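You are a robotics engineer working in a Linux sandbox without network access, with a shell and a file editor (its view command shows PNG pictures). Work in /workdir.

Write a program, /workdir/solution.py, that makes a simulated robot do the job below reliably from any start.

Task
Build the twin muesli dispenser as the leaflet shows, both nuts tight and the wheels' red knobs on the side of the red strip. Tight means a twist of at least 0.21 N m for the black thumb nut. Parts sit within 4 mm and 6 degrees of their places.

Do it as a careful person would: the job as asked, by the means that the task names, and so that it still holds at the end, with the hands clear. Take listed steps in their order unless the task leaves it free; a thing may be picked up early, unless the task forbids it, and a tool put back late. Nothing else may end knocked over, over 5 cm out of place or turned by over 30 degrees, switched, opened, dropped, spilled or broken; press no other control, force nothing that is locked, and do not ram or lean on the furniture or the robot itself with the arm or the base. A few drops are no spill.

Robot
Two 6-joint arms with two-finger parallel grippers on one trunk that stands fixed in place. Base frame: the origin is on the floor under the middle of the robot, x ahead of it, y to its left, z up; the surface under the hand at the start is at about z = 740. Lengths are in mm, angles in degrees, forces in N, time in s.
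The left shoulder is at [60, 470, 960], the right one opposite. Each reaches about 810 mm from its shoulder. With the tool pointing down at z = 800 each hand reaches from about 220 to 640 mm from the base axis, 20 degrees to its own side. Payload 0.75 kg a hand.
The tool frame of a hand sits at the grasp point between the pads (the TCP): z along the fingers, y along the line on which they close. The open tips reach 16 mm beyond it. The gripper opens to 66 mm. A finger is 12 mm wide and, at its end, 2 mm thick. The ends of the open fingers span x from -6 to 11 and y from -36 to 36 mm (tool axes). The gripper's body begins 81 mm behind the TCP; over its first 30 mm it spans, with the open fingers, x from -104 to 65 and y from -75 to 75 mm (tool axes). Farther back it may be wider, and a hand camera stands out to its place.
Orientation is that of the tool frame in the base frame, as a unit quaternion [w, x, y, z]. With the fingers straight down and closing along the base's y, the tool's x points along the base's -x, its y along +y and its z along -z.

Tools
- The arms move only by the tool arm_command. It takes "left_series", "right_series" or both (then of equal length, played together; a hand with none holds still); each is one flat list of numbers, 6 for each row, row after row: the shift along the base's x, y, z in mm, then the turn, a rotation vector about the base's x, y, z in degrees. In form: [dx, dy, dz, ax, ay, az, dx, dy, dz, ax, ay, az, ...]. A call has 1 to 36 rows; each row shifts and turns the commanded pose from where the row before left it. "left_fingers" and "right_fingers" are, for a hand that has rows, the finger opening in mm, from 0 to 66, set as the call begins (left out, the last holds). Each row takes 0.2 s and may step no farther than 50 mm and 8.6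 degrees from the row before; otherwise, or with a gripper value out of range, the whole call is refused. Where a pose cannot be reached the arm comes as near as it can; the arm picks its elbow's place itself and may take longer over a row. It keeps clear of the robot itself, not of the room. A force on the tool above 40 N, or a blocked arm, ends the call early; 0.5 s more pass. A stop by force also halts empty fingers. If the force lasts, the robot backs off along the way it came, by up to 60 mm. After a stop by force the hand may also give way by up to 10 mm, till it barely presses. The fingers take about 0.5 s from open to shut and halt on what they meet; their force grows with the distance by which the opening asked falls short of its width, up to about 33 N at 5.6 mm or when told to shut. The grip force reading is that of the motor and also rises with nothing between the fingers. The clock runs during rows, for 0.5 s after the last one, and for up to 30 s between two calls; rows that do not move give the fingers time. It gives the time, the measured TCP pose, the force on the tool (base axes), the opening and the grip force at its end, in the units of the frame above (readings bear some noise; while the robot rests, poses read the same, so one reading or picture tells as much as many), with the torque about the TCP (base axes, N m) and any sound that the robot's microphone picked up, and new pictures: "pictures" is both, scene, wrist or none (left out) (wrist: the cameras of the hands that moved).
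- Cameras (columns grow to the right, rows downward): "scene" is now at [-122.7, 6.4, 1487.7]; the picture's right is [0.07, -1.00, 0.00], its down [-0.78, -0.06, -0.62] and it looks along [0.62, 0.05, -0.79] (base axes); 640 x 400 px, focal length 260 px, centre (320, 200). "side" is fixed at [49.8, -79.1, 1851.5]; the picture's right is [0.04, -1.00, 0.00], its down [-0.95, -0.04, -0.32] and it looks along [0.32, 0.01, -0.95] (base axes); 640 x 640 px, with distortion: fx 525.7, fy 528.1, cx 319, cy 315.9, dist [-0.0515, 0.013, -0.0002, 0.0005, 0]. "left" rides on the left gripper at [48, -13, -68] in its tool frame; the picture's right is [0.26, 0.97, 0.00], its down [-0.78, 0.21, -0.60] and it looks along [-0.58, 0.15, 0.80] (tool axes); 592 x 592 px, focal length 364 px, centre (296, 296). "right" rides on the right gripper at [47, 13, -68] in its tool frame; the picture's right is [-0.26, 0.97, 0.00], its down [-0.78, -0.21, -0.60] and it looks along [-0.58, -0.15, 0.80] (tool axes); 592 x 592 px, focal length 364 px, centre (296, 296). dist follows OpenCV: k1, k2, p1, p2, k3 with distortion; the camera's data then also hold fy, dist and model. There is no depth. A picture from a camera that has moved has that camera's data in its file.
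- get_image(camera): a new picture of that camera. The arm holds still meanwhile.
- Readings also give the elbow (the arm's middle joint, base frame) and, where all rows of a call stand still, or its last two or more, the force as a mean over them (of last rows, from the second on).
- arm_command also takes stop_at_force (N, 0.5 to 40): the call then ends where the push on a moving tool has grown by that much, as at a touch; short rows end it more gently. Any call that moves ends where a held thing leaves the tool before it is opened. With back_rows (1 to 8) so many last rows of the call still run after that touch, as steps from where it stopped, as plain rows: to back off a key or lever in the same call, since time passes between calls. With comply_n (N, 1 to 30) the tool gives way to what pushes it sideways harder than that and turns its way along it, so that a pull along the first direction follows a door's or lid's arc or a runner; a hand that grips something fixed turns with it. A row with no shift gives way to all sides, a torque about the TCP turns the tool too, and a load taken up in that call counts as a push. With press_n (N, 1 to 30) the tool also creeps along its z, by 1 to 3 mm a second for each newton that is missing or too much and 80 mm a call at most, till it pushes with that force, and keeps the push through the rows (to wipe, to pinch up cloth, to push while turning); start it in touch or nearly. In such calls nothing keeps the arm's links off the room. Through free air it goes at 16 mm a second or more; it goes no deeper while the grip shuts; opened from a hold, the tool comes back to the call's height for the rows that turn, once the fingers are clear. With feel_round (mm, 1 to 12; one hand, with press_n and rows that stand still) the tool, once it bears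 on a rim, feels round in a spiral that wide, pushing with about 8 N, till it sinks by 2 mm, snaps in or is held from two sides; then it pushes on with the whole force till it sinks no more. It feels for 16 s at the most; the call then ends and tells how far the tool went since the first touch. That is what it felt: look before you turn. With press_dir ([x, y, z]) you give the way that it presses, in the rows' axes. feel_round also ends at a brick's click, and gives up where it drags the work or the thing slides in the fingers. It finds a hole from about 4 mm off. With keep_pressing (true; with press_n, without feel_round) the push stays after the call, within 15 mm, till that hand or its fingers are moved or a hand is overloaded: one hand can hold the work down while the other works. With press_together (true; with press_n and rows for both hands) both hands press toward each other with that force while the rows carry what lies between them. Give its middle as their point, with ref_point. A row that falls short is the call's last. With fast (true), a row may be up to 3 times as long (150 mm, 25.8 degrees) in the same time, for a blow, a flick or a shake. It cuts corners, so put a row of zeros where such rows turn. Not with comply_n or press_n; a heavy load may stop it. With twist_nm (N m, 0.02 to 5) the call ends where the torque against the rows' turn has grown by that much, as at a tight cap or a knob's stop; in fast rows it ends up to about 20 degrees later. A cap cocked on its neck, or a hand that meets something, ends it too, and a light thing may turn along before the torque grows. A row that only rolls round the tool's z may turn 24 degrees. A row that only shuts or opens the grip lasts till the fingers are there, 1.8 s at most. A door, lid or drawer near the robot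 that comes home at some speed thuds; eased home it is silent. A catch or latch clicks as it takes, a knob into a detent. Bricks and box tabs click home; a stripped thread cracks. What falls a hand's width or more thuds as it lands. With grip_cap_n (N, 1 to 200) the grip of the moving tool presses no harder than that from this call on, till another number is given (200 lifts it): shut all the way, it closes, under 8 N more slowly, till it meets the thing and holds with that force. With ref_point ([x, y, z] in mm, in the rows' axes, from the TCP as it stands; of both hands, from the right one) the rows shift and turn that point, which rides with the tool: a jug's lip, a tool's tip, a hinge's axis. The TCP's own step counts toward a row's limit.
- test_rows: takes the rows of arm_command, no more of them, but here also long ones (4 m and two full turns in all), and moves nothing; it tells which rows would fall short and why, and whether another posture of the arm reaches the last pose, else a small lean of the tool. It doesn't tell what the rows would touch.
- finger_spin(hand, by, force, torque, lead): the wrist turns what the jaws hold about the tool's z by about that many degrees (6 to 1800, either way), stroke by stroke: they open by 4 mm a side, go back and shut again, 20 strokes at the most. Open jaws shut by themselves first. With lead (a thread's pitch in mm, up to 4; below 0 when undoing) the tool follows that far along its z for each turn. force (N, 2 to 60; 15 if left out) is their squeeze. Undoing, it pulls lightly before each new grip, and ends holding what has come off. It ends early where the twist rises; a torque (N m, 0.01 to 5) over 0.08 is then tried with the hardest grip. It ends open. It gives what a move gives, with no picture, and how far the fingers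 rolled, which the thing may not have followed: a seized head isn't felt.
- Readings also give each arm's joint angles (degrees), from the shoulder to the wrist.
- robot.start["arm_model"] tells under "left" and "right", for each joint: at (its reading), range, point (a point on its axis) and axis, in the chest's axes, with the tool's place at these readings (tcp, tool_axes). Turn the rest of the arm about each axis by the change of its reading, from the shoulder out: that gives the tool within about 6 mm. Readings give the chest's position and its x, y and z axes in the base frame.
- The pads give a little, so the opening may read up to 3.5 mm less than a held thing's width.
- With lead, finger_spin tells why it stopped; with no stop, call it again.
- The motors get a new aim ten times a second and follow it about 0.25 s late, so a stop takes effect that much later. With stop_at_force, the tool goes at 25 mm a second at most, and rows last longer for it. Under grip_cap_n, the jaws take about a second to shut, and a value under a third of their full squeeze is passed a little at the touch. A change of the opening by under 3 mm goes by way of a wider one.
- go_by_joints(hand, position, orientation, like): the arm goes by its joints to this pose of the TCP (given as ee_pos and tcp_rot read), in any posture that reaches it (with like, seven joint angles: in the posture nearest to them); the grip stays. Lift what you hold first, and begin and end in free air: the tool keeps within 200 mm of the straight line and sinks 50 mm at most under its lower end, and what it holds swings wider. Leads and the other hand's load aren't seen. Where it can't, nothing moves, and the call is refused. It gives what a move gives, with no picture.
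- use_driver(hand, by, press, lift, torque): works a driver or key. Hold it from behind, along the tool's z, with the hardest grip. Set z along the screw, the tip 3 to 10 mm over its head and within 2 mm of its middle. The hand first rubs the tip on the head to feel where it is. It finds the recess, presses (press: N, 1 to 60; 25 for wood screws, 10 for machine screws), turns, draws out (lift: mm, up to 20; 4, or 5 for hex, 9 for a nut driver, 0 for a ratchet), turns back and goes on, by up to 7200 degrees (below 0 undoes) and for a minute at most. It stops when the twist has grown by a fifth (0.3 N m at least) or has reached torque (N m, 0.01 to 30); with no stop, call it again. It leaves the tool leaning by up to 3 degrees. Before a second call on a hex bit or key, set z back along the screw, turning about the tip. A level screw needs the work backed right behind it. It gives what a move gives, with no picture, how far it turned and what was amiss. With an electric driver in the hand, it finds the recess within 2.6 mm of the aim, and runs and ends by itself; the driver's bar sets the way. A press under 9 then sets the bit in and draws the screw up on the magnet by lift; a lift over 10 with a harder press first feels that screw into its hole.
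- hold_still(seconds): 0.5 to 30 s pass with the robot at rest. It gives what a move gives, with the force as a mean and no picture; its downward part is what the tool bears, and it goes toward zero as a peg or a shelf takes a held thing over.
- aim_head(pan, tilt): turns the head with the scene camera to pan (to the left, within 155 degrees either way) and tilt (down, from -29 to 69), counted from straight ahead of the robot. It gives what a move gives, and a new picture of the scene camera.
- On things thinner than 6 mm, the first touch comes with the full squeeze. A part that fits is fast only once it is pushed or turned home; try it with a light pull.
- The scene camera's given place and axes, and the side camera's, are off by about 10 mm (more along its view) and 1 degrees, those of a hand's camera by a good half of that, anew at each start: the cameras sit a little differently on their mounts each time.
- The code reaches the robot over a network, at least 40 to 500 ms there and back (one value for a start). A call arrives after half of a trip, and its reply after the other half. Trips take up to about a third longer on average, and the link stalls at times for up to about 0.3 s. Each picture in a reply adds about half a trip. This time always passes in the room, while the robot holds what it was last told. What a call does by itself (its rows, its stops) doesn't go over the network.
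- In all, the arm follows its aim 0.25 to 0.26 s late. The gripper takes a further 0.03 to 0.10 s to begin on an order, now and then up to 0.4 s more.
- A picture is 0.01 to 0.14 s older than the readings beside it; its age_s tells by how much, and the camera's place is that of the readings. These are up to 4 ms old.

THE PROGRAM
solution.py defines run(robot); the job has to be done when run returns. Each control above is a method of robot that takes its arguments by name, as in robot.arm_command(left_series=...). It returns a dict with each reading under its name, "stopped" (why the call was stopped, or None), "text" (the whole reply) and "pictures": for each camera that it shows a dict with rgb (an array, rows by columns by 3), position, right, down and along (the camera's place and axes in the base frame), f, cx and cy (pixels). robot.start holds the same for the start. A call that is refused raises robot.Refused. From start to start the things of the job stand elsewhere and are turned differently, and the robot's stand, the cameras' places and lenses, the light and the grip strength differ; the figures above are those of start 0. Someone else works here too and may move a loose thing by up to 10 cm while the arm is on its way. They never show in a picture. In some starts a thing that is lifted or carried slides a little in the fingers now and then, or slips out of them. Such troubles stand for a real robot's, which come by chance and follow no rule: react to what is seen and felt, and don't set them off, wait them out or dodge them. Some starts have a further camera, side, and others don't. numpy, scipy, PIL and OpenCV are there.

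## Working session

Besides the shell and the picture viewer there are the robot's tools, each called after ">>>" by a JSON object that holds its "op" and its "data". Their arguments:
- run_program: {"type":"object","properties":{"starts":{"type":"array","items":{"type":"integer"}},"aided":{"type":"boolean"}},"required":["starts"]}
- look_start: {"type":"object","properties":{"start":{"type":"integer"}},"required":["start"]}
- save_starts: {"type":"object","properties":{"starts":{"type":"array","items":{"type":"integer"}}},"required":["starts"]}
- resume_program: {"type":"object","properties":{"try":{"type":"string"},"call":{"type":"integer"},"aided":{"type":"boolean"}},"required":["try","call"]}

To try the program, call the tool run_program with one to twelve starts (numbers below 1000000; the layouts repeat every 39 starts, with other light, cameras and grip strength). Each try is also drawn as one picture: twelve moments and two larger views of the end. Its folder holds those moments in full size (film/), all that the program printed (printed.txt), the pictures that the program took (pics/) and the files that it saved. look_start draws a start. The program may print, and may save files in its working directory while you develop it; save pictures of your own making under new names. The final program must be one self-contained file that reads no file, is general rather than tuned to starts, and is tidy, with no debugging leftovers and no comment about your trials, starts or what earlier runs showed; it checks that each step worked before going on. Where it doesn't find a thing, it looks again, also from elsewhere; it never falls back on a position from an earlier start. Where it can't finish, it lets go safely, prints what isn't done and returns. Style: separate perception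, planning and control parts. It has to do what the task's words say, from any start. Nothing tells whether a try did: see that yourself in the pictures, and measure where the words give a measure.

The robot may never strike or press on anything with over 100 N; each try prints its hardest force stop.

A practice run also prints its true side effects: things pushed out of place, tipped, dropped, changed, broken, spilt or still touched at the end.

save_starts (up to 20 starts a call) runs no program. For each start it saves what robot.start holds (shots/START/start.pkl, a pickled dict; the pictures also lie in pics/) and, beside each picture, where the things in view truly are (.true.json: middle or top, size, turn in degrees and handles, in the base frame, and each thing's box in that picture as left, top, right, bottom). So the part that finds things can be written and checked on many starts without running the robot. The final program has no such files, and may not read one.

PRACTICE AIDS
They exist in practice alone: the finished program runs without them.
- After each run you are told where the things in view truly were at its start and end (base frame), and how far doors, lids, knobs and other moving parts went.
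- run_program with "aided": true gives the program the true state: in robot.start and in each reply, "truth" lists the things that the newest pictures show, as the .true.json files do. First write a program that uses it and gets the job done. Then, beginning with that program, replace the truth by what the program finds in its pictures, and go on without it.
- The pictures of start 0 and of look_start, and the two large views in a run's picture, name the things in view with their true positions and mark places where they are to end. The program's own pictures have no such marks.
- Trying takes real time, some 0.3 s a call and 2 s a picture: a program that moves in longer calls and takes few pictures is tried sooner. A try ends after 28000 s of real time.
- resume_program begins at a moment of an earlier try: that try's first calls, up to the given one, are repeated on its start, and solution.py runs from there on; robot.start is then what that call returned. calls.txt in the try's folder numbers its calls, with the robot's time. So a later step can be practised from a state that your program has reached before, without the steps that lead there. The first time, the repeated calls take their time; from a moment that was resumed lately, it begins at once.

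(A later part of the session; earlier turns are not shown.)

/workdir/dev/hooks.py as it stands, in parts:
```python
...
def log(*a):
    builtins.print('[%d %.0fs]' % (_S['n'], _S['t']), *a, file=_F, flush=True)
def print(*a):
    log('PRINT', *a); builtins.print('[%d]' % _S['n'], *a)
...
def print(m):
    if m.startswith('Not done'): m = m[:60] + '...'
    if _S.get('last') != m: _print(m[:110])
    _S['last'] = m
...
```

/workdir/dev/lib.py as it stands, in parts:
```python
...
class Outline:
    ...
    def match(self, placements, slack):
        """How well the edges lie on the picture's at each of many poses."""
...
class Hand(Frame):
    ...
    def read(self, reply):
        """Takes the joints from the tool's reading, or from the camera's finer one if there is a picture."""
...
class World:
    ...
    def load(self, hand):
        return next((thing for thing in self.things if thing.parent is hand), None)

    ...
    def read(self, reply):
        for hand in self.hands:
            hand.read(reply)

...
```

View /workdir/tmp/m.png

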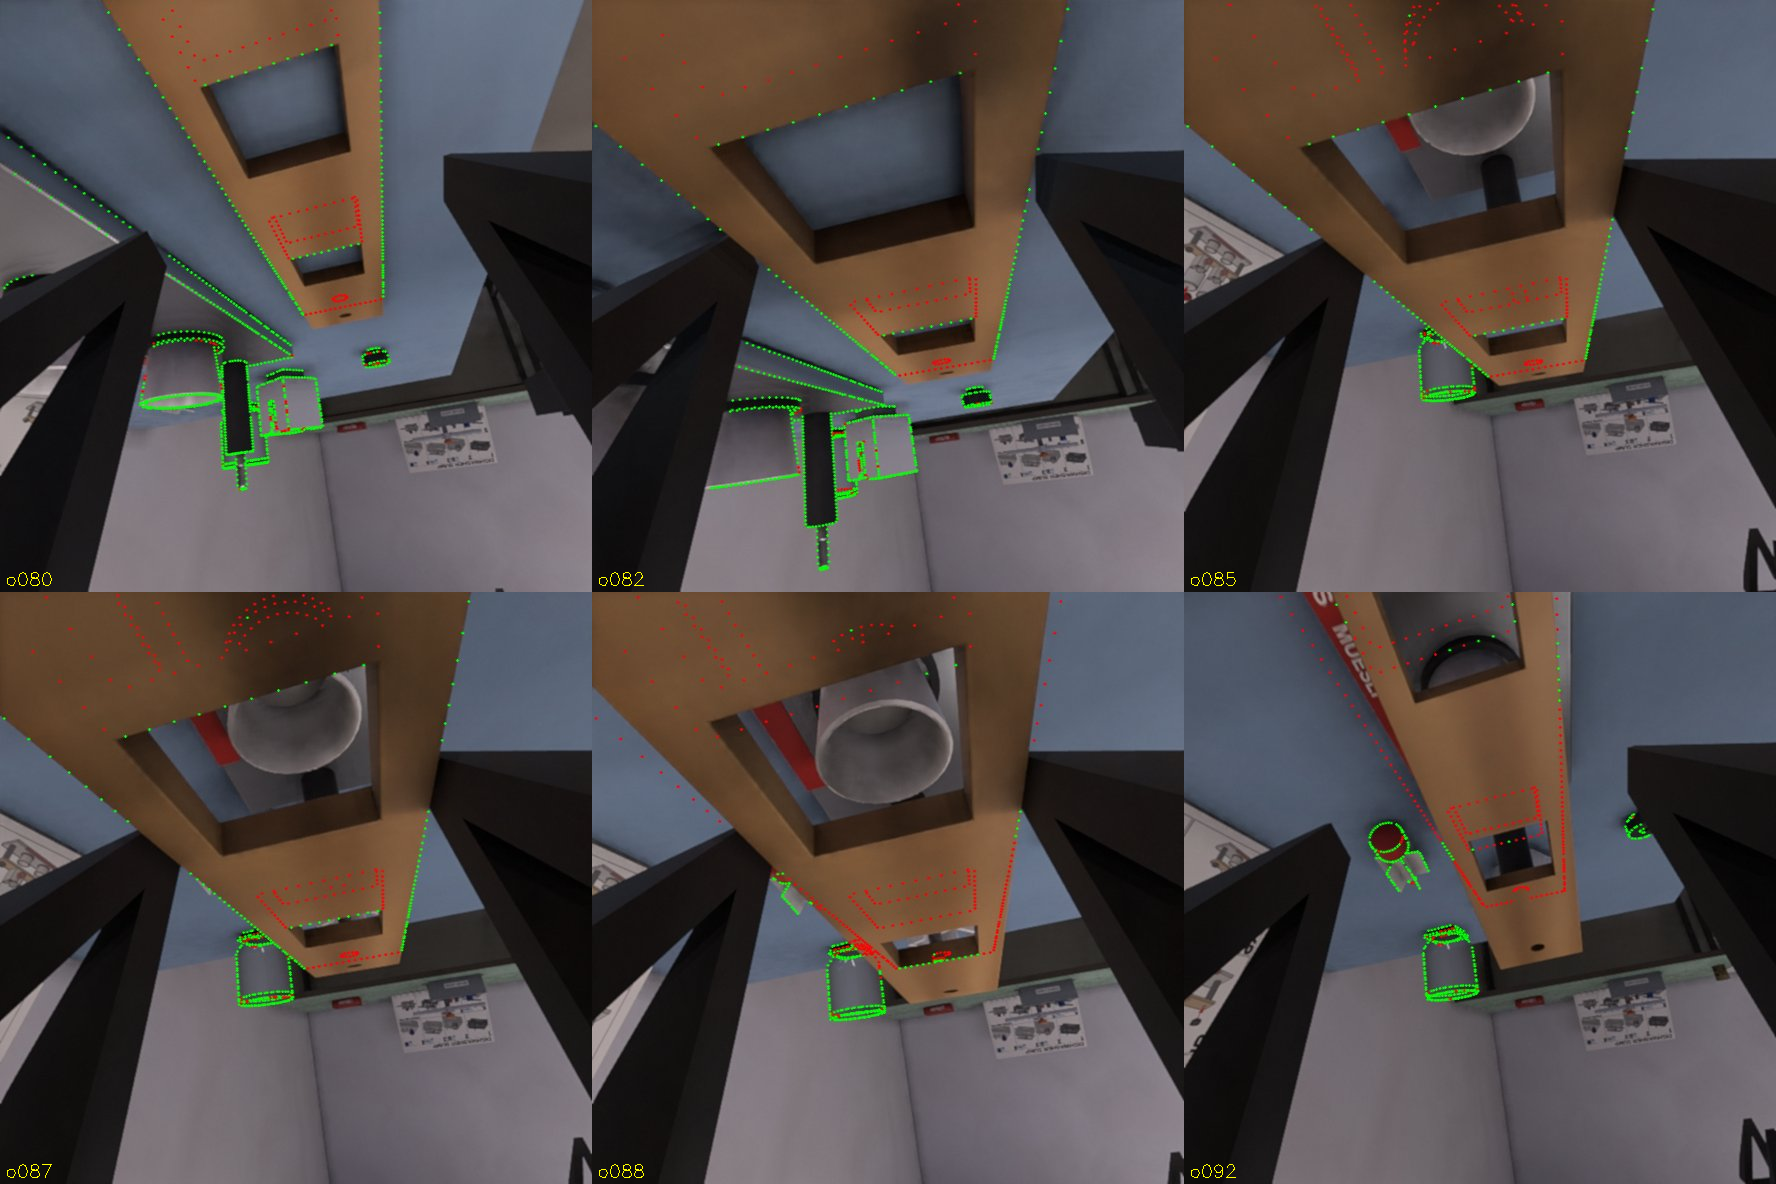

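```bash
cd /workdir; grep -E "yok|GLIMPSE" runs/016_start14/log.txt | head -30 | sed -E 's/^(\[[0-9]+ [0-9]+s\]).*(WIDE\([0-9.]+\) yok [^ ]+).*/\1 \2/; s/^(\[[0-9]+ [0-9]+s\]).* (yok [^ ]+).*/\1 \2/' | cut -c1-150 | tr '\n' ';'; echo; python - <<'EOF'
import glob,re,numpy as np,collections,pickle
T=pickle.load(open('runs/016_start14/truth.pkl','rb'));last=None
for n,tr in T.items():
    for t in tr:
        if 'yoke' in t['name'] and t['centre']!=last and n<90: print(n,t['centre'],t['yaw']);last=t['centre']
D=collections.defaultdict(list)
for f in glob.glob('runs/016_*/log.txt')+glob.glob('runs/014_start[015]/log.txt')+glob.glob('runs/014_start10/log.txt'):
    if '016_start14' in f: continue
    phase=None
    for l in open(f):
        m=re.match(r'\[\d+ \d+s\] PICK (\w+)',l)
        if m: phase=m.group(1)[:3]
        if 'PLACED' in l: phase=None
        if ' look ' not in l: continue
        for star,k,s,e in re.findall(r'(\*?)(\w{3}) (\d\.\d\d)/(\d+)/',l):
            if star: D['held '+k].append(float(s))
            elif k==phase and 'togo' in l: D['pick '+k].append(float(s)) if int(e)>40 else 0
            elif int(e)>60: D['rest '+k].append(float(s))
for k in sorted(D): print(k,len(D[k]),np.percentile(D[k],[0,1,5,25,50,75]).round(2))
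print(collections.Counter(m for f in glob.glob('runs/016_*/log.txt') if 'start14' not in f for m in re.findall(r'MISS:(\w+)',open(f).read())))
EOF
```

```text
[5 12s] GLIMPSE ['leaflet [799. -53. 872.] 0', 'base [506. -33. 800.] 0', 'yoke [ 375. -131.  745.] 0', 'cup [ 371. -467.  761.] 0', 'cup [399. 153. 7;[6 31s] yok 0.84/248/2;[8 51s] yok 0.91/210/1;[11 75s] yok 0.84/296/1;[13 84s] yok 0.95/115/0;[14 89s] yok 0.96/248/0;[23 131s] yok 0.91/29/1;[24 135s] yok 0.93/29/1;[25 138s] yok 0.89/25/0;[26 141s] yok 0.91/25/1;[27 144s] yok 0.91/25/1;[29 149s] yok 0.93/60/0;[53 241s] yok 0.98/41/1;[77 333s] STATE install the yoke at +0 mm along the base;[79 344s] yok 0.55/246/9;[80 348s] yok 0.57/229/1;[80 348s] PICK yoke right [ 388.3 -105.6  745. ] lean 0 tilt 30 drop 0.0 q [ 36.1  26.3 110.9  49.4  30.  -82.9];[81 354s] yok 0.57/228/3;[82 358s] yok 0.56/206/2;[84 364s]  look r *yok 0.54/202/0 bas 0.74/153/0 hop 0.94/78/0 cha 0.77/195/2 cup 0.75/73/1 pil 0.92/82/1  inhand[-0.3 -0.1 -0.3 -0.1 -0.2 -0. ] F[ 3.;[85 372s]  look r *yok 0.52/202/0 hop 0.90/162/1  off[-1.4 -0.2 48.8  0.2 -0.5 -0.2] inhand[-0.4 -0.1 -0.2 -0.1 -0.3 -0. ] F[ 2.  2. -1.] op 57.5  2.1;[86 377s]  look r *yok 0.52/202/0 hop 0.86/206/1  off[-2.8 -0.6 33.4 -0.2  0.4  0.4] inhand[-0.4 -0.1 -0.2 -0.  -0.3 -0.1] F[ 1.  1. -2.] op 57.5  2.4;[87 381s]  look r *yok 0.52/202/0 hop 0.86/190/3  off[-0.1 -0.3 31.5 -0.1 -0.2 -0.2] inhand[-0.4 -0.1 -0.2 -0.  -0.3 -0.1] F[ 8.  6. -0.] op 57.5  2.3;[88 386s]   PRESS yoke to 21.2  -> h 17.1 [18.1 16.1];[90 395s]   PRESS yoke to 3.0  -> h -1.7 [-0.3 -3.2];[92 402s]  look r MISS:yok1 hop 0.91/226/1 MISS:cha1 whe 0.84/100/0 nut 0.85/31/2  F[6. 5. 1.] op 66.1 unsure ['chamber'] 2.5s;[93 409s]  look r bas 0.61/266/1 MISS:yok2 hop 0.91/235/0 cha 0.87/168/0 MISS:cup1 lid 0.87/43/0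 whe 0.84/75/0  F[ 0.  1. -1.] op 66.1 unsure ['chambe;[93 409s] PRINT Setback: the yoke is not where it was put.;[95 417s] GLIMPSE ['yoke [610.  13. 745.] 0', 'chamber [535. 265. 777.] 0'];[95 417s]   TRUE [('wooden yoke', [520.0, 9.0, 833.0], -92.0, 18), ('wheel chamber', [528.0, 268.0, 777.0], -150.0, 0), ('wheel chamber', [640.0, -191;
5 [388.0, -115.0, 745.0] -97.0
30 [390.0, -65.0, 745.0] -96.0
84 [389.0, -65.0, 775.0] -96.0
85 [523.0, 23.0, 888.0] -92.0
86 [521.0, 23.0, 872.0] -91.0
87 [524.0, 23.0, 870.0] -92.0
88 [522.0, 22.0, 859.0] -92.0
89 [524.0, 23.0, 858.0] -92.0
held cha 221 [0.56 0.68 0.76 0.81 0.83 0.84]
held cup 167 [0.5  0.51 0.54 0.62 0.66 0.7 ]
held hop 216 [0.49 0.49 0.5  0.64 0.68 0.77]
held lid 161 [0.58 0.59 0.62 0.69 0.75 0.79]
held nut 198 [0.62 0.64 0.66 0.71 0.73 0.75]
held pil 191 [0.59 0.77 0.83 0.88 0.91 0.93]
held whe 183 [0.63 0.63 0.65 0.72 0.76 0.79]
held yok 148 [0.8  0.83 0.85 0.88 0.89 0.91]
pick cha 128 [0.59 0.62 0.68 0.78 0.83 0.85]
pick cup 92 [0.59 0.59 0.61 0.66 0.7  0.73]
pick hop 74 [0.57 0.58 0.61 0.68 0.75 0.78]
pick lid 81 [0.56 0.61 0.63 0.73 0.78 0.81]
pick nut 122 [0.58 0.6  0.61 0.65 0.7  0.74]
pick pil 98 [0.63 0.64 0.69 0.84 0.88 0.9 ]
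pick whe 108 [0.57 0.58 0.61 0.7  0.76 0.78]
pick yok 37 [0.87 0.88 0.89 0.91 0.91 0.92]
rest bas 1959 [0.54 0.64 0.68 0.75 0.79 0.83]
rest cha 1832 [0.5  0.53 0.62 0.76 0.83 0.88]
rest cup 748 [0.51 0.59 0.65 0.72 0.76 0.8 ]
rest hop 1525 [0.51 0.57 0.67 0.81 0.91 0.97]
rest lid 870 [0.54 0.64 0.7  0.79 0.85 0.88]
rest nut 1240 [0.5  0.55 0.58 0.63 0.66 0.72]
rest pil 269 [0.65 0.72 0.79 0.89 0.92 0.94]
rest whe 819 [0.51 0.58 0.66 0.76 0.8  0.83]
rest yok 1676 [0.52 0.62 0.69 0.82 0.86 0.9 ]
Counter({'cha1': 9, 'nut1': 7, 'cha2': 4, 'whe1': 3, 'cha3': 2, 'hop1': 2, 'cha4': 1, 'cha5': 1, 'cha6': 1, 'whe2': 1, 'cha7': 1, 'cha8': 1, 'cha9': 1, 'cha10': 1, 'cha11': 1, 'hop2': 1, 'nut2': 1, 'cup1': 1, 'lid1': 1, 'yok1': 1, 'pil1': 1})
```

```bash
cd /workdir/runs; echo "== 17"; grep -vE "^\[[0-9]+ [0-9]+s\]  look|STATE clear" 016_start17/log.txt | head -30 | cut -c1-200;  awk '/Setback: there is no way/{c++} c==0' 016_start17/log.txt | tail -4 | cut -c1-220; grep -B6 "wheel does not sit" 016_start17/log.txt | cut -c1-220
```

```text
== 17
[5 12s] GLIMPSE ['leaflet [758. 142. 872.] 0', 'base [460.  24. 800.] 0', 'yoke [346. 106. 745.] 0', 'cup [ 329. -163.  761.] 0', 'cup [489. 567. 761.] 0', 'pillar [494. 427. 780.] 0', 'pillar [ 486. 
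[12 78s] PREPARE ('nut', array([582.3, -19.7, 748.5]), array([450., 275., 740.])) 8s
[13 93s] PRINT Setback: there is no way to take the nut to its place.
[17 114s] PREPARE ('wheel', array([ 647.3, -166.2,  758.6]), array([ 500. , -435. ,  758.7])) 14s
[18 133s] PICK wheel right [ 647.  -166.3  758.6] lean 0 tilt 33 drop 0 q [ 29.2  53.   58.3  -6.2  37.8 -22.3]
[27 177s]   PRESS wheel to -1.5  -> h 0.2 
[29 182s] PLACED wheel table [ 1.6  0.3 -0.2  0.3  3.3 -0.3]
[29 182s] PRINT Setback: the wheel does not sit right.
[33 203s] PREPARE ('nut', array([ 425. , -169.1,  748.5]), array([ 425., -175.,  740.])) 7s
[34 215s] PICK nut right [ 424.8 -169.1  748.5] lean 0 tilt 0 drop 0.0 q [38.6 34.6 86.3  0.3 60.7 34.2]
[41 232s]   PRESS nut to -1.5  -> h 0.4 
[43 236s] PLACED nut table [ 0.8  0.6 -0.1 -0.1 -0.3 -0.5]
[43 236s] PREPARE ('wheel', array([609.2, 201.2, 758.7]), array([466.3, 305. , 758.7])) 24s
[45 270s] PICK wheel left [609.1 201.3 758.6] lean 60 tilt 18 drop 0 q [-29.4  50.1  58.1   1.3  53.7  50.7]
[53 292s]   PRESS wheel to -1.5  -> h 0.4 
[55 296s] PLACED wheel table [ -0.2  -1.    0.9  50.8 -27.7  -0.9]
[55 296s] PREPARE None 5s
[55 296s] STATE install the cup at -50 mm along the base
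[56 306s] PICK cup left [495.5 572.8 761.2] lean 0 tilt 10 drop 0.0 q [ 13.8  22.  106.1  -1.9  42.4   4.6]
[66 336s]   PRESS cup to -1.9  -> h 0.6 [0.6]
[68 341s] PLACED cup  [ 0.7 -0.7  0.7  0.2 -0.2 -0.3]
[68 341s] STATE install the cup at +50 mm along the base
[70 351s] PICK cup right [ 346.2 -155.6  761. ] lean 0 tilt 20 drop 0.0 q [ 57.2  19.  113.7 -27.   41.3  73.1]
[79 381s]   PRESS cup to -1.9  -> h 0.9 [0.9]
[81 386s] PLACED cup  [ 1.2  0.5  1.   0.5 -1.2  0.1]
[81 386s] STATE install the pillar at -135 mm along the base
[83 397s] PICK pillar left [506.4 438.2 779.9] lean 0 tilt 0 drop 0.0 q [-3.7 25.5 91.1 -1.2 63.3 -3.6]
[90 418s]   PRESS pillar to 101.2  -> h 101.0 [101. 101.]
[91 424s]   PRESS pillar to -2.5  -> h 0.7 [0.7 0.7]
[93 430s] PLACED pillar  [-0.2  0.   1.2  0.  -0.4 -0.2]
[10 69s]  look r bas 0.84/705/1 yok 0.85/347/1 cha 0.90/289/0 hop 1.01/216/1 whe 0.78/78/0 pil 0.91/56/0 nut 0.89/58/0 nut 0.90/37/0 pil 0.96/37/0 cup 0.84/156/1 cha 0.78/146/10 cup 0.80/72/3  F[ 0.  0. -0.] op 66.1 unsu
[12 78s]  look l hop 0.84/406/5 cha 0.91/196/1 cup 0.79/133/7 pil 0.95/80/0 yok 0.94/45/0 lid 0.95/179/1  F[-2. -0. -3.] op 65.9  1.2s
[12 78s] PREPARE ('nut', array([582.3, -19.7, 748.5]), array([450., 275., 740.])) 8s
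[13 93s]  look l MISS:nut1 bas 0.95/33/0 whe 0.97/35/1 nut 0.82/104/3  F[ 4. -3. -2.] op 47.9  0.9s
[25 171s]  look r *whe 0.66/65/0 bas 0.77/264/4 hop 0.99/92/0 pil 0.95/51/1 pil 0.87/26/1  off[-0.5 -2.  18.3 -0.2  0.1  0.1] inhand[ 1.2  0.2 -0.5 -2.7 -0.   1.4] F[ 2.  1. -2.] op 28.1  0.8s
[26 174s]  look r *whe 0.69/66/0 bas 0.74/252/3 pil 0.97/61/0 hop 0.96/95/0 pil 0.89/21/0  off[ 0.8  0.1  5.6  0.1 -0.2 -0.1] inhand[ 1.3  0.2 -0.6 -2.7 -0.1  1.4] F[-1.  0. -1.] op 28.1  0.9s
[27 177s]  look r *whe 0.69/66/0 bas 0.73/259/2 pil 0.95/67/0 hop 0.95/92/0 pil 0.88/22/0  off[ 1.8  0.2  0.2  0.1 -0.2  0.2] inhand[ 1.3  0.2 -0.6 -2.7 -0.1  1.4] F[ 4. -1. -2.] op 28.1  0.7s
[27 177s]   PRESS wheel to -1.5  -> h 0.2 
[29 182s]  look r bas 0.82/231/1 whe 0.82/111/6 pil 0.94/103/0 hop 1.02/123/0 cha 0.75/105/2 cha 0.74/85/1 whe 0.76/47/0 nut 0.82/32/0 pil 0.80/21/0  togo[ 16.7  28.  -45.2   0.2   6.4   0.4] F[ 2. -0. -1.] op 46.3  0.9s
[29 182s] PLACED wheel table [ 1.6  0.3 -0.2  0.3  3.3 -0.3]
[29 182s] PRINT Setback: the wheel does not sit right.
```

```bash
cd /workdir && wc -l src/*.py dev/*.py && ls runs | tail -20
```

```text
    23 src/00_head.py
    98 src/10_geometry.py
   142 src/20_shape.py
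   169 src/25_parts.py
    41 src/27_kinds.py
   267 src/30_edges.py
   179 src/32_survey.py
    65 src/35_linkage.py
   185 src/40_belief.py
   235 src/45_world.py
   174 src/50_grips.py
   339 src/55_planner.py
   196 src/60_arm.py
   196 src/65_skills.py
   259 src/70_job.py
     2 dev/build.py
    60 dev/bundle.py
    64 dev/calib.py
    42 dev/errm.py
    25 dev/fing.py
    47 dev/fing2.py
    18 dev/force.py
    29 dev/fric.py
   158 dev/hooks.py
     2 dev/keys.py
  2568 dev/lib.py
     7 dev/mk_leaf.py
    67 dev/parts_param.py
    16 dev/scene.py
    26 dev/t_col.py
    59 dev/t_ekf.py
    10 dev/t_leaf.py
    75 dev/t_mock.py
    49 dev/t_plan.py
    22 dev/t_scene.py
    25 dev/t_survey.py
    27 dev/t_why.py
    12 dev/t_world.py
    19 dev/util.py
    36 dev/x_servo.py
  6033 total
014_start20
014_start23
014_start25
014_start4
014_start5
014_start7
014_start8
015_start21
016_start11
016_start12
016_start13
016_start14
016_start15
016_start17
016_start19
016_start21
016_start25
016_start46
016_start47
016_start9
```

```bash
cd /workdir && cat src/00_head.py src/60_arm.py src/65_skills.py
```

```text
"""Builds the twin muesli dispenser with a two-armed robot.

Perception finds the parts with the head's camera and measures them with the hands' cameras; the
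same measurements calibrate the arms. Planning picks a hand, a grip and a free path for each part.
Control drives the soft joints onto their aims, and the job checks each step before the next.
"""

import collections
import functools
import itertools
import math
from dataclasses import dataclass, replace

import cv2
import numpy as np
from scipy.linalg import block_diag
from scipy.spatial import ConvexHull
from scipy.spatial.transform import Rotation

TABLE = 740.0
UP = np.array([0.0, 0.0, 1.0])


# ---------------------------------------------------------------------------
# Control: driving the soft joints onto their aims
# ---------------------------------------------------------------------------

class Setback(Exception):
    """Something did not go as planned."""


class Servo:
    """Learns how far each joint rests from its command: by a sag, by friction and by a wander that fades."""

    SAG = np.array([0.0, 0.18, 0.15, 0.45, 0.14, 0.0])
    FRICTION = np.array([0.11, 0.12, 0.48, 0.10, 0.14, 0.10])
    LOADED_FRICTION = np.array([0.0, 0.11, 0.0, 0.0, 0.0, 0.0])
    WANDER = np.array([0.13, 0.17, 0.28, 0.17, 0.22, 0.22])

    def __init__(self, linkage):
        self.linkage = linkage
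        self.learned = np.zeros((6, 3))
        self.covariance = np.array([np.diag([0.15, 0.05, wander]) ** 2 for wander in self.WANDER])

    def lag(self, joints, ways=0):
        loads = self.linkage.loads(joints)
        sag, friction, wander = self.learned.T
        friction = np.maximum(self.FRICTION + self.LOADED_FRICTION * np.abs(loads) + friction, 0.02)
        return self.SAG * loads + sag + wander - ways * friction

    def commands(self, start, postures):
        """The joint commands that lead through the postures, and the way that each joint moves last."""
        self.age(np.linalg.norm(np.diff([start, *postures], axis=0), axis=1).sum())
        commands, ways, reached = [], np.zeros(6), start
        for joints in postures:
            moving = np.abs(joints - reached) > 0.04
            ways, reached = np.where(moving, np.sign(joints - reached), ways), np.where(moving, joints, reached)
            commands.append(joints - self.lag(joints, ways))
        return commands, ways

    def age(self, travel):
        """With each motion the wander is partly drawn anew, and the sag changes a little."""
        kept = 0.25 + 0.35 * math.exp(-travel / 15)
        self.learned[:, 2] *= kept
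        self.covariance *= np.outer([1, 1, kept], [1, 1, kept])
        self.covariance[:, 2, 2] += (1 - kept ** 2) * self.WANDER ** 2
        self.loosen(0.005 + 0.007 * math.sqrt(travel))

    def loosen(self, sag):
        self.covariance[:, 0, 0] += sag ** 2

    def learn(self, errors, ways):
        for k in np.nonzero(ways)[0]:
            slopes = np.array([1.0, -ways[k], 1.0])
            shared = self.covariance[k] @ slopes
            gain = shared / (slopes @ shared + 0.08 ** 2)
            self.learned[k] += gain * np.clip(errors[k], -0.8, 0.8)
            self.covariance[k] -= np.outer(gain, shared)


class Arm:
    """Moves one hand. Its aims are true poses, as the world's belief has them."""

    def __init__(self, robot, world, hand):
        self.robot, self.world, self.hand, self.linkage = robot, world, hand, hand.linkage
        self.servo = Servo(hand.linkage)
        self.reply = robot.start
        self.picture = self.grip = None
        self.assume_command()

    def call(self, control, **arguments):
        """Uses one of the robot's controls and takes in its readings."""
        try:
            self.reply = getattr(self.robot, control)(**arguments)
        except self.robot.Refused as refusal:
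            raise Setback(f"the robot refused a call ({refusal})") from None
        self.world.read(self.reply)
        self.picture = (self.reply.get("pictures") or {}).get(self.hand.name)

    def assume_command(self):
        """After a motion of the robot's own, the command is only known to lie near the readings."""
        self.command = self.linkage.tool(self.hand.joints - self.servo.lag(self.hand.joints))
        self.trusted_rows = 0

    def synchronise(self):
        """In free air, sets the command anew by an absolute move to where the hand is, if it may have drifted."""
        if self.trusted_rows <= 0:
            self.servo = Servo(self.linkage)
            self.assume_command()
            quaternion = np.roll(Rotation.from_matrix(self.command[:3, :3]).as_quat(), 1)
            like = np.insert(self.hand.joints * self.linkage.senses, 2, 0.0)
            self.call("go_by_joints", hand=self.hand.name, position=self.command[:3, 3].tolist(),
                      orientation=quaternion.tolist(), like=like.tolist())
            self.trusted_rows = 1200

    def play(self, poses, opening=None, picture=False, **options):
        """Commands one pose for each row. Gives the reason if the robot stopped early."""
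        name, poses = self.hand.name, subdivided([self.command] + poses, 48.0, 8.4)
        if opening is not None:
            options[f"{name}_fingers"] = opening
        for first in range(0, len(poses), 36):
            path = [self.command] + poses[first:first + 36]
            rows = np.concatenate([step_between(a, b) for a, b in zip(path, path[1:])]).round(5)
            pictures = "wrist" if picture and first + 36 >= len(poses) else "none"
            self.call("arm_command", **{f"{name}_series": rows.tolist()}, pictures=pictures, **options)
            self.command, self.trusted_rows = path[-1], self.trusted_rows - len(path)
            if self.reply["stopped"]:
                self.assume_command()
                return self.reply["stopped"]
        return None

    def paced(self, waypoints, pace):
        """Postures along the waypoints, so many mm a row at most, easing in and out."""
        path = [self.hand.joints]
        for joints in waypoints:
            path += list(np.linspace(path[-1], joints, math.ceil(np.abs(joints - path[-1]).max() / 3) + 2)[1:])
        tools = [self.linkage.tool(joints) for joints in path]
        steps = np.array([step_between(a, b) for a, b in zip(tools, tools[1:])])
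        turning = np.maximum(np.linalg.norm(steps[:, 3:], axis=1), np.abs(np.diff(path, axis=0)).max(1))
        rows = np.maximum(np.linalg.norm(steps[:, :3], axis=1) / pace, turning / min(7.0, pace / 3))
        marks = np.r_[0, np.cumsum(rows + 1e-9)]
        for count in itertools.count(1):
            speeds = np.minimum(np.arange(1, count + 1), np.arange(count, 0, -1)) * max(0.34, 5 / pace)
            covered = np.cumsum(np.minimum(speeds, 1))
            if covered[-1] >= marks[-1]:
                reached = covered / covered[-1] * marks[-1]
                return list(np.transpose([np.interp(reached, marks, column) for column in np.transpose(path)]))

    def follow(self, waypoints, pace, opening=None, picture=False, free=True):
        """Moves through postures. In free air it learns from where it ends, and leaves the joints at ease."""
        aim = waypoints[-1]
        commands, ways = self.servo.commands(self.hand.joints, self.paced(waypoints, pace))
        commands += commands[-1:] * 2 + [aim - self.servo.lag(aim)]
        stopped = self.play([self.linkage.tool(joints) for joints in commands], opening, picture)
        if stopped:
            raise Setback(f"the {self.hand.name} arm was stopped ({stopped})")
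        if self.grip and not self.holds():
            raise Setback(f"the {self.hand.name} hand has lost its load")
        if free:
            if np.linalg.norm(step_between(self.hand.tool(aim), self.hand.placement())[:3]) > 18:
                self.assume_command()
                raise Setback(f"the {self.hand.name} arm fell short of its aim")
            self.servo.learn(self.hand.joints - aim, ways)

    def postures(self, tools):
        """Postures along straight lines through some tool poses."""
        postures = [self.hand.joints_for(tool) for tool in subdivided([self.hand.placement()] + tools, 6.0, 6.0)]
        if min(map(self.linkage.room, postures)) < min(-7, self.linkage.room(self.hand.joints) - 1):
            raise Setback(f"the {self.hand.name} arm cannot reach its aim")
        return postures

    def line(self, tool, pace, picture=True, free=True):
        self.follow(self.postures([tool]), pace, None, picture, free)

    def arc(self, axis, angle):
        """Tool poses along a turn about a frame's z axis."""
        tool = inverse(axis) @ self.hand.placement()
        return [axis @ spun(2, part) @ tool for part in np.linspace(0, angle, math.ceil(abs(angle) / 8) + 1)[1:]]

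    def screw(self, axis, angle, **options):
        """Turns clockwise down a thread from where the hand is. Tells whether the twist stopped it."""
        tool = inverse(axis) @ self.hand.placement()
        postures = [self.hand.joints_for(axis @ pose(-THREAD_PITCH * part / 360 * UP, about(2, -part)) @ tool)
                    for part in np.linspace(0, angle, math.ceil(angle / 7) + 1)[1:]]
        commands = self.servo.commands(self.hand.joints, postures)[0]
        stopped = self.play([self.linkage.tool(joints) for joints in commands], **options)
        if stopped:
            self.command = self.linkage.tool(self.hand.joints)
        self.trusted_rows = 0
        return bool(stopped)

    def twist(self):
        """The torque against a clockwise turn, as the wrist's last motor feels it."""
        return -np.array(self.reply[f"{self.hand.name}_ft_torque"]) @ self.linkage.tool(self.hand.joints)[:3, 2]

    def set_fingers(self, opening, picture=False):
        self.play([self.command] * 4, opening, picture)

    def shut(self, grip):
        self.grip = grip
        self.set_fingers(0, picture=True)
        if not self.holds():
            raise Setback(f"the {self.hand.name} hand did not close on its part")

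    def holds(self):
        return max(self.grip.width - 5.5, 0.8) < self.hand.opening < self.grip.width + 3

    def let_go(self):
        opening, self.grip = self.grip.opening, None
        self.set_fingers(opening)

    def look(self, *focus):
        """Measures things in the newest picture of this hand. Gives those seen."""
        if self.picture is None:
            self.play([self.command], picture=True)
        picture, self.picture = self.picture, None
        return self.world.look(self.hand, picture, focus)


# ---------------------------------------------------------------------------
# Control: gripping, inserting and tightening, guided by the hand's camera
# ---------------------------------------------------------------------------

TIGHT = 0.335


def close_in(arm, thing, grip, distances=(HOVER / 2, 0, 0, 0), tolerance=1.3):
    """Brings the open fingers round a thing."""
    misses = 0
    for distance in distances:
        arm.line(backed(thing.placement() @ grip.tool, distance), 8)
        misses = 0 if thing in arm.look(thing) else misses + 1
        if not thing.sure or misses > 1:
            raise Setback(f"the {thing.kind.name} is no longer where it was")
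        if distance == 0 and pad_error(arm.hand, thing, grip) < tolerance:
            break


def pad_error(hand, thing, grip):
    return np.linalg.norm(carry(thing.placement() @ grip.tool, PAD) - carry(hand.placement(), PAD))


def pick(arm, thing, grip):
    close_in(arm, thing, grip)
    arm.shut(grip)
    thing.support = 0.0
    thing.attach(arm.hand)
    astray = carry(thing.local @ grip.tool, PAD)[1]
    thing.local = shifted(thing.local, (0, -astray, 0)) @ grip.swing
    thing.loosen((0.7, 0.7 + abs(astray) / 2, 0.7, 1.5, 2.0, 1.5), pose(PAD))
    arm.servo.loosen(0.1)
    arm.line(lifted(arm.hand.placement(), LIFT), 8)
    if thing not in arm.look():
        raise Setback(f"the {thing.kind.name} is not seen in the hand")


class Insertion:
    """Lowers a hand's load to its goal."""

    def __init__(self, arm, goal, turn):
        self.arm, self.goal, self.turn = arm, goal, goal.turns[turn]
        self.thing, self.drop = arm.world.load(arm.hand), arm.grip.drop if goal.step else 0.0
        self.bottom = self.drop or -2.5

    def target(self):
        return self.goal.placement() @ self.turn

    def aim(self, height):
        """The tool's pose at which the load is so high over its goal."""
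        return lifted(self.target(), height) @ inverse(self.thing.local)

    def height(self):
        return self.thing.placement()[2, 3] - self.target()[2, 3]

    def gaps(self):
        """The ways from their places to the load's guiding points."""
        return carry(self.thing.placement(), self.goal.step.guides) - carry(self.target(), self.goal.step.guides)

    def look(self):
        self.arm.look(self.goal.support, self.arm.world.base)

    def hover(self, gate):
        for gap in 7.0, 5.0, 5.0, 4.5:
            self.arm.line(self.aim(gate + gap), 5, free=gate >= self.goal.entry())
            self.look()
            misfit = np.linalg.norm(self.gaps()[:, :2], axis=1).max()
            if misfit < 0.7 + 0.3 * self.goal.step.play and self.height() < gate + 9:
                break

    def press(self, height, pace, by_way_of=()):
        self.arm.follow(self.arm.postures([*by_way_of, self.aim(height)]), pace, picture=True, free=False)
        self.arm.world.jostle(1.0 if by_way_of else 0.3)
        self.look()

    def enter(self, gate):
        """Passes a height at which the load may catch. If it does, lifts it and comes down again in circles."""
        centre = np.zeros(3)
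        for attempt in range(8):
            radius = min(0.8 * attempt, 2.4)
            self.hover(gate)
            circles = [shifted(self.aim(gate + 1 - 4 * share), centre + radius * about(2, 1200 * share)[0])
                       for share in np.linspace(0, 1, 25 if attempt else 0)]
            self.press(max(gate - 7, self.bottom), max(radius, 1) if attempt else 2.5, circles)
            if self.gaps()[:, 2].max() < max(gate - 3, gate / 2, self.drop + 2.5):
                return
            centre = np.clip(-0.4 * self.gaps().mean(0), -1.5, 1.5) * (1, 1, 0)
        raise Setback(f"the {self.thing.kind.name} does not go in")

    def insert(self):
        for gate in self.goal.step.gates:
            self.enter(gate)
        for attempt in itertools.count():
            highest = self.gaps()[:, 2].max()
            if self.height() <= self.drop + 1.8 + 0.4 * attempt:
                return
            if attempt > 4:
                raise Setback(f"the {self.thing.kind.name} does not go home")
            if attempt % 2 and highest > self.drop + 3:
                self.enter(min([gate for gate in self.goal.step.gates if gate > highest - 1] + [highest + 8]))
            else:
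                self.press(self.bottom - 0.7 * attempt, 6)

    def set_down(self):
        self.arm.line(self.aim(5), 6)
        self.look()
        for depth in 1.5, 3.0, 4.5:
            self.press(-depth, 3)
            if self.height() < 1.0:
                break

    def run(self):
        """Sets the load in or down, lets go and backs off."""
        arm, thing, step = self.arm, self.thing, self.goal.step
        if step:
            self.insert()
        else:
            self.set_down()
        arm.let_go()
        thing.attach(arm.world.base if step else None)
        thing.local[2, 3] -= self.drop
        if thing.kind is WHEEL:
            thing.loosen((0.7, 1.0, 1.0, 1, 12, 1), thing.local)
        else:
            thing.relabel(inverse(self.turn))
            thing.loosen((0.7, 0.7, 1.0, 1, 1, 1))
        arm.servo.loosen(0.1)
        arm.line(backed(arm.hand.placement(), HOVER), 10)
        return thing in arm.look(thing)


class Tightening:
    """Runs a nut down its rod, stroke by stroke, till it is tight."""

    def __init__(self, arm, nut, stroke):
        self.arm, self.nut, self.stroke = arm, nut, stroke
        self.twists, self.resisted = [0.0] * 12, False

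    def height(self):
        return self.nut.local[2, 3] - NUT_SEAT

    def yaw(self):
        return heading(self.arm.hand.seen_from(self.nut)[0][:, 1])

    def tight(self):
        latest = np.sort(self.twists[-12:])
        return latest[-3:].mean() > TIGHT or latest.mean() > 0.8 * TIGHT

    def look(self):
        self.arm.world.jostle(0.4)
        self.arm.look(self.nut)

    def turn(self, room):
        """Turns the nut briskly while it is far from its seat, else by a few degrees. Gives how far it went."""
        free, before, axis = 360 * (self.height() - 0.45) / THREAD_PITCH, self.yaw(), self.nut.placement()
        if free > 20 and not self.resisted:
            self.resisted = self.arm.screw(axis, min(free, room, 250), picture=True, twist_nm=TIGHT)
        else:
            self.arm.screw(axis, 4 if self.twists[-1] > 0.15 else 10)
        self.twists.append(self.arm.twist())
        turned = (before - self.yaw() + 30) % 360 - 30
        self.nut.local[2, 3] = max(self.nut.local[2, 3] - THREAD_PITCH * turned / 360, NUT_SEAT)
        self.nut.loosen((0.02, 0.02, 0.02 + turned / 1500, 0.02, 0.02, 0))
        if self.arm.picture is not None:
            self.look()
        return turned

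    def make_stroke(self):
        turned = 0.0
        self.arm.shut(self.stroke.grip)
        self.look()
        for _ in range(40):
            turned += self.turn(self.stroke.angle - turned)
            if self.tight() or turned > self.stroke.angle - 8 or not self.arm.holds():
                break
        self.arm.let_go()
        return turned

    def run(self):
        arm, nut, grip = self.arm, self.nut, self.stroke.grip
        close_in(arm, nut, grip)
        for _ in range(math.ceil(360 * (self.height() / THREAD_PITCH + 1.5) / (self.stroke.angle - 8))):
            turned = self.make_stroke()
            if self.tight():
                break
            path = arm.arc(nut.placement(), turned)[:-1] + [nut.placement() @ grip.tool]
            arm.follow(arm.postures(path), 21, picture=True)
            self.look()
            if pad_error(arm.hand, nut, grip) > 2.2:
                close_in(arm, nut, grip, (0, 0, 0), 2.2)
        arm.line(backed(arm.hand.placement(), HOVER / 2), 8)
        self.look()
        if not self.tight() or self.height() > 1.5:
            raise Setback("the nut does not get tight")
```

```bash
cd /workdir && cat src/70_job.py
```

```text
# ---------------------------------------------------------------------------
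# The job
# ---------------------------------------------------------------------------

PATIENCE = 8
SWEEP = [np.array([x, y, TABLE]) for x, y in ((480, 400), (330, 380), (300, 130), (560, 130), (560, -130),
                                             (300, -130), (330, -380), (480, -400), (620, -430), (620, 430))]


class Job:
    def __init__(self, robot):
        self.robot = robot
        self.world = World(robot.start)
        self.agenda, self.planner = Agenda(self.world), Planner(self.world)
        self.arms = {hand: Arm(robot, self.world, hand) for hand in self.world.hands}
        self.setbacks, self.settled = collections.Counter(), set()

    def run(self):
        while max(self.setbacks.values(), default=0) < PATIENCE:
            try:
                self.clear_hands()
                self.find_parts()
                self.assemble()
                self.review()
                break
            except Setback as setback:
                print(f"Setback: {setback}.")
                self.setbacks[len(self.agenda.undone())] += 1
        self.finish()

    def assemble(self):
        self.prepare()
        for place in self.agenda.undone():
            if not place.filled():
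                self.install(place)
            if not place.done():
                self.fasten(place)

    def review(self):
        """Looks the dispenser over with both hands' cameras."""
        parts, tried = [place.part for place in self.agenda.places], []
        for hand in self.world.hands:
            self.inspect(self.world.base.centre() + 60 * UP, tried, [hand], parts)
        for part in parts:
            if part.misses > 1:
                part.lose()
                raise Setback(f"a {part.kind.name} has left its place")

    def finish(self):
        try:
            self.clear_hands()
        except Setback as setback:
            print(f"Setback: {setback}.")
        undone = self.agenda.undone()
        print("Not done: " + ", ".join(map(str, undone)) + "." if undone else "The dispenser is built.")

    # Moving about

    def travel(self, arm, joints, opening=None, picture=False):
        hand = arm.hand
        route = self.planner.route(hand, joints, hand.opening if opening is None else max(opening, hand.opening))
        if route is None:
            raise Setback(f"there is no free way for the {hand.name} arm")
        arm.synchronise()
        arm.follow(route, 30 if arm.grip else 40, opening, picture)

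    def withdraw(self, arm):
        """Gets a hand clear of things: with a load upwards, else backwards."""
        for _ in range(6):
            if self.planner.gap(arm.hand) >= (3 if arm.grip else 11):
                break
            arm.line((lifted if arm.grip else backed)(arm.hand.placement(), 25), 8, picture=False)

    def park(self, arm):
        joints = arm.linkage.joints(pose(arm.linkage.shoulder * (0, 1.06, 0) + (330, 0, 1080), DOWN))
        if np.abs(joints - arm.hand.joints).max() > 4:
            self.travel(arm, joints, 66)

    def engage(self, hand):
        """The arm of this hand, with the other one out of its way."""
        for other, arm in self.arms.items():
            if other is not hand:
                self.park(arm)
        return self.arms[hand]

    def clear_hands(self):
        """Leaves both hands empty and parked."""
        for hand, arm in self.arms.items():
            load = self.world.load(hand)
            if load and arm.holds():
                self.withdraw(arm)
                stop = self.planner.aside(hand, arm.grip)
                if stop is None:
                    raise Setback(f"there is no place to put the {load.kind.name} down")
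                self.deliver(arm, *stop)
                load.distrust()
            elif load:
                load.lose()
            if arm.grip:
                arm.let_go()
            self.withdraw(arm)
        for arm in self.arms.values():
            self.park(arm)

    # Finding the parts

    def glimpse(self):
        try:
            reply = self.robot.aim_head(pan=0, tilt=48)
        except self.robot.Refused as refusal:
            raise Setback(f"the head does not turn ({refusal})") from None
        self.world.read(reply)
        self.world.glimpse(reply["pictures"]["scene"])

    def inspect(self, spot, tried, hands=None, focus=()):
        """Looks at a spot with a hand's camera, from a direction not yet tried. Gives the things seen."""
        options = [(*self.planner.viewpoint(hand, spot, tried), hand) for hand in hands or self.world.hands]
        _, joints, direction, hand = min(options, key=lambda option: option[0])
        tried.append(UP if joints is None else direction)
        if joints is None:
            return set()
        arm = self.engage(hand)
        self.travel(arm, joints, 66, picture=True)
        return arm.look(*focus)

    def find_parts(self):
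        """Looks with the head, then with the hands: at the base, at each unsure thing, and all over the mat."""
        world, tried = self.world, collections.defaultdict(list)
        if world.unsure():
            self.glimpse()
        if not world.base.located:
            raise Setback("the base is not in sight")
        world.jostle(2)
        for hand in world.hands:
            towards = unit((hand.linkage.shoulder - world.base.centre()) * (1, 1, 0))
            self.inspect(world.base.placement()[:3, 3] + 60 * towards, [], [hand])
        sweep = list(SWEEP)
        while missing := [thing for thing in world.unsure() if thing.kind is not LEAFLET]:
            leads = [thing for thing in missing if (thing.located or thing.lost) and len(tried[thing]) < 3]
            if leads:
                thing = min(leads, key=lambda thing: thing.centre()[1])
                self.inspect(np.r_[thing.centre()[:2], TABLE + 20], tried[thing])
            elif sweep:
                self.inspect(sweep.pop(), [])
            else:
                break
        for thing in missing:
            thing.distrust()
        for place in self.agenda.places:
            if place.part in missing:
                self.search_place(place)
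        world.extent += [thing.centre() for thing in world.things if thing.located]

    def search_place(self, place):
        """Looks whether a lost part sits in its place after all."""
        part = place.part
        part.reset(place.local(), np.minimum(place.step.spreads(), 20), self.world.base)
        part.located = part.sure = True
        if part not in self.inspect(part.centre(), [], focus=[part]):
            part.lose()

    # Fitting the parts

    def prepare(self):
        """Stands fallen parts up, and moves those that would be hard to fit or are in the way to better places."""
        for _ in self.agenda.places:
            thing, goal = self.planner.preparation(self.agenda, self.settled)
            if thing is None:
                break
            stood = thing.stands()
            self.bring(thing, goal)
            if stood:
                self.settled.add(thing)
            else:
                thing.distrust()
                self.clear_hands()
                self.find_parts()

    def install(self, place):
        thing, goal = self.agenda.part_for(place), self.agenda.goal(place)
        if thing is None:
            raise Setback(f"no loose {place.step.kind.name} is in sight")
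        self.agenda.fill(place, thing)
        self.bring(thing, goal)

    def bring(self, thing, goal):
        arm, plan = self.approach(thing, goal)
        pick(arm, thing, plan.grip)
        self.withdraw(arm)
        self.deliver(arm, goal, plan.turn)

    def approach(self, thing, goal):
        """Goes to hover over a part, and plans anew if it is not where it was thought to be."""
        for _ in range(4):
            plan = transfer(self.planner.site(thing), self.planner.site(thing, goal))
            if plan is None:
                self.settled.clear()
                raise Setback(f"there is no way to take the {thing.kind.name} to its place")
            thing.relabel(thing.kind.twins[plan.twin])
            arm, tool = self.engage(plan.hand), thing.placement() @ plan.grip.tool
            self.travel(arm, arm.hand.joints_for(backed(tool, HOVER)), plan.grip.opening, picture=True)
            if thing not in arm.look(thing):
                thing.lose()
                raise Setback(f"the {thing.kind.name} is not where it was")
            change = step_between(tool, thing.placement() @ plan.grip.tool)
            if np.linalg.norm(change[:3]) < 8 and np.linalg.norm(change[3:]) < 6:
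                return arm, plan
        raise Setback(f"the {thing.kind.name} does not stay in its place")

    def deliver(self, arm, goal, turn):
        """Carries the load to its goal, leaves it there and checks that it sits."""
        thing = self.world.load(arm.hand)
        for _ in range(2):
            slip = step_between(pose(PAD), thing.local @ arm.grip.tool @ pose(PAD))
            if np.abs(slip).max() > 5:
                arm.grip = replace(arm.grip, tool=inverse(thing.local))
                cost, turn = self.planner.best_turn(arm.hand, arm.grip, goal)
                if cost == np.inf:
                    raise Setback(f"the {thing.kind.name} has slid too far in the fingers")
            insertion = Insertion(arm, goal, turn)
            tool = insertion.aim(goal.entry() + ABOVE)
            if np.abs(step_between(arm.hand.placement(), tool)).max() > 10:
                self.travel(arm, arm.hand.joints_for(tool), picture=True)
                insertion.look()
        if not insertion.run() and thing not in self.inspect(thing.centre(), [], focus=[thing]):
            thing.lose()
            raise Setback(f"the {thing.kind.name} is not where it was put")
        self.confirm(thing, goal)

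    def confirm(self, thing, goal):
        """Checks that a part sits at its goal; from then on, that helps to tell where it is."""
        wanted = min((goal.placement() @ turn for turn in goal.turns),
                     key=lambda wanted: np.abs(wanted - thing.placement())[:3, :3].sum())
        if thing.parent:
            wanted = inverse(thing.parent.placement()) @ wanted
        error = step_between(wanted, thing.local)
        spreads = np.array(goal.step.spreads() if goal.step else (30, 30, 0.2, 0.2, 0.2, 30))
        if np.any(np.abs(error) > spreads + (1.8, 1.8, 2.5, 3, 3, 3)):
            thing.attach(None)
            raise Setback(f"the {thing.kind.name} does not sit right")
        thing.settle(wanted, spreads)

    def fasten(self, place):
        nut = place.part
        nut.reset(pose((place.offset, 0, nut.local[2, 3])), (0.2, 0.2, 1.0, 0.1, 0.1, 0), self.world.base)
        stroke = self.planner.stroke(nut)
        if stroke is None:
            raise Setback("there is no way to turn the nut")
        arm, hover = self.engage(stroke.hand), backed(nut.placement() @ stroke.grip.tool, HOVER / 2)
        self.travel(arm, arm.hand.joints_for(hover), stroke.grip.opening, picture=True)
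        if nut not in arm.look(nut):
            nut.lose()
            raise Setback("the nut is not on its rod")
        Tightening(arm, nut, stroke).run()
        place.tight = True


def run(robot):
    Job(robot).run()
```

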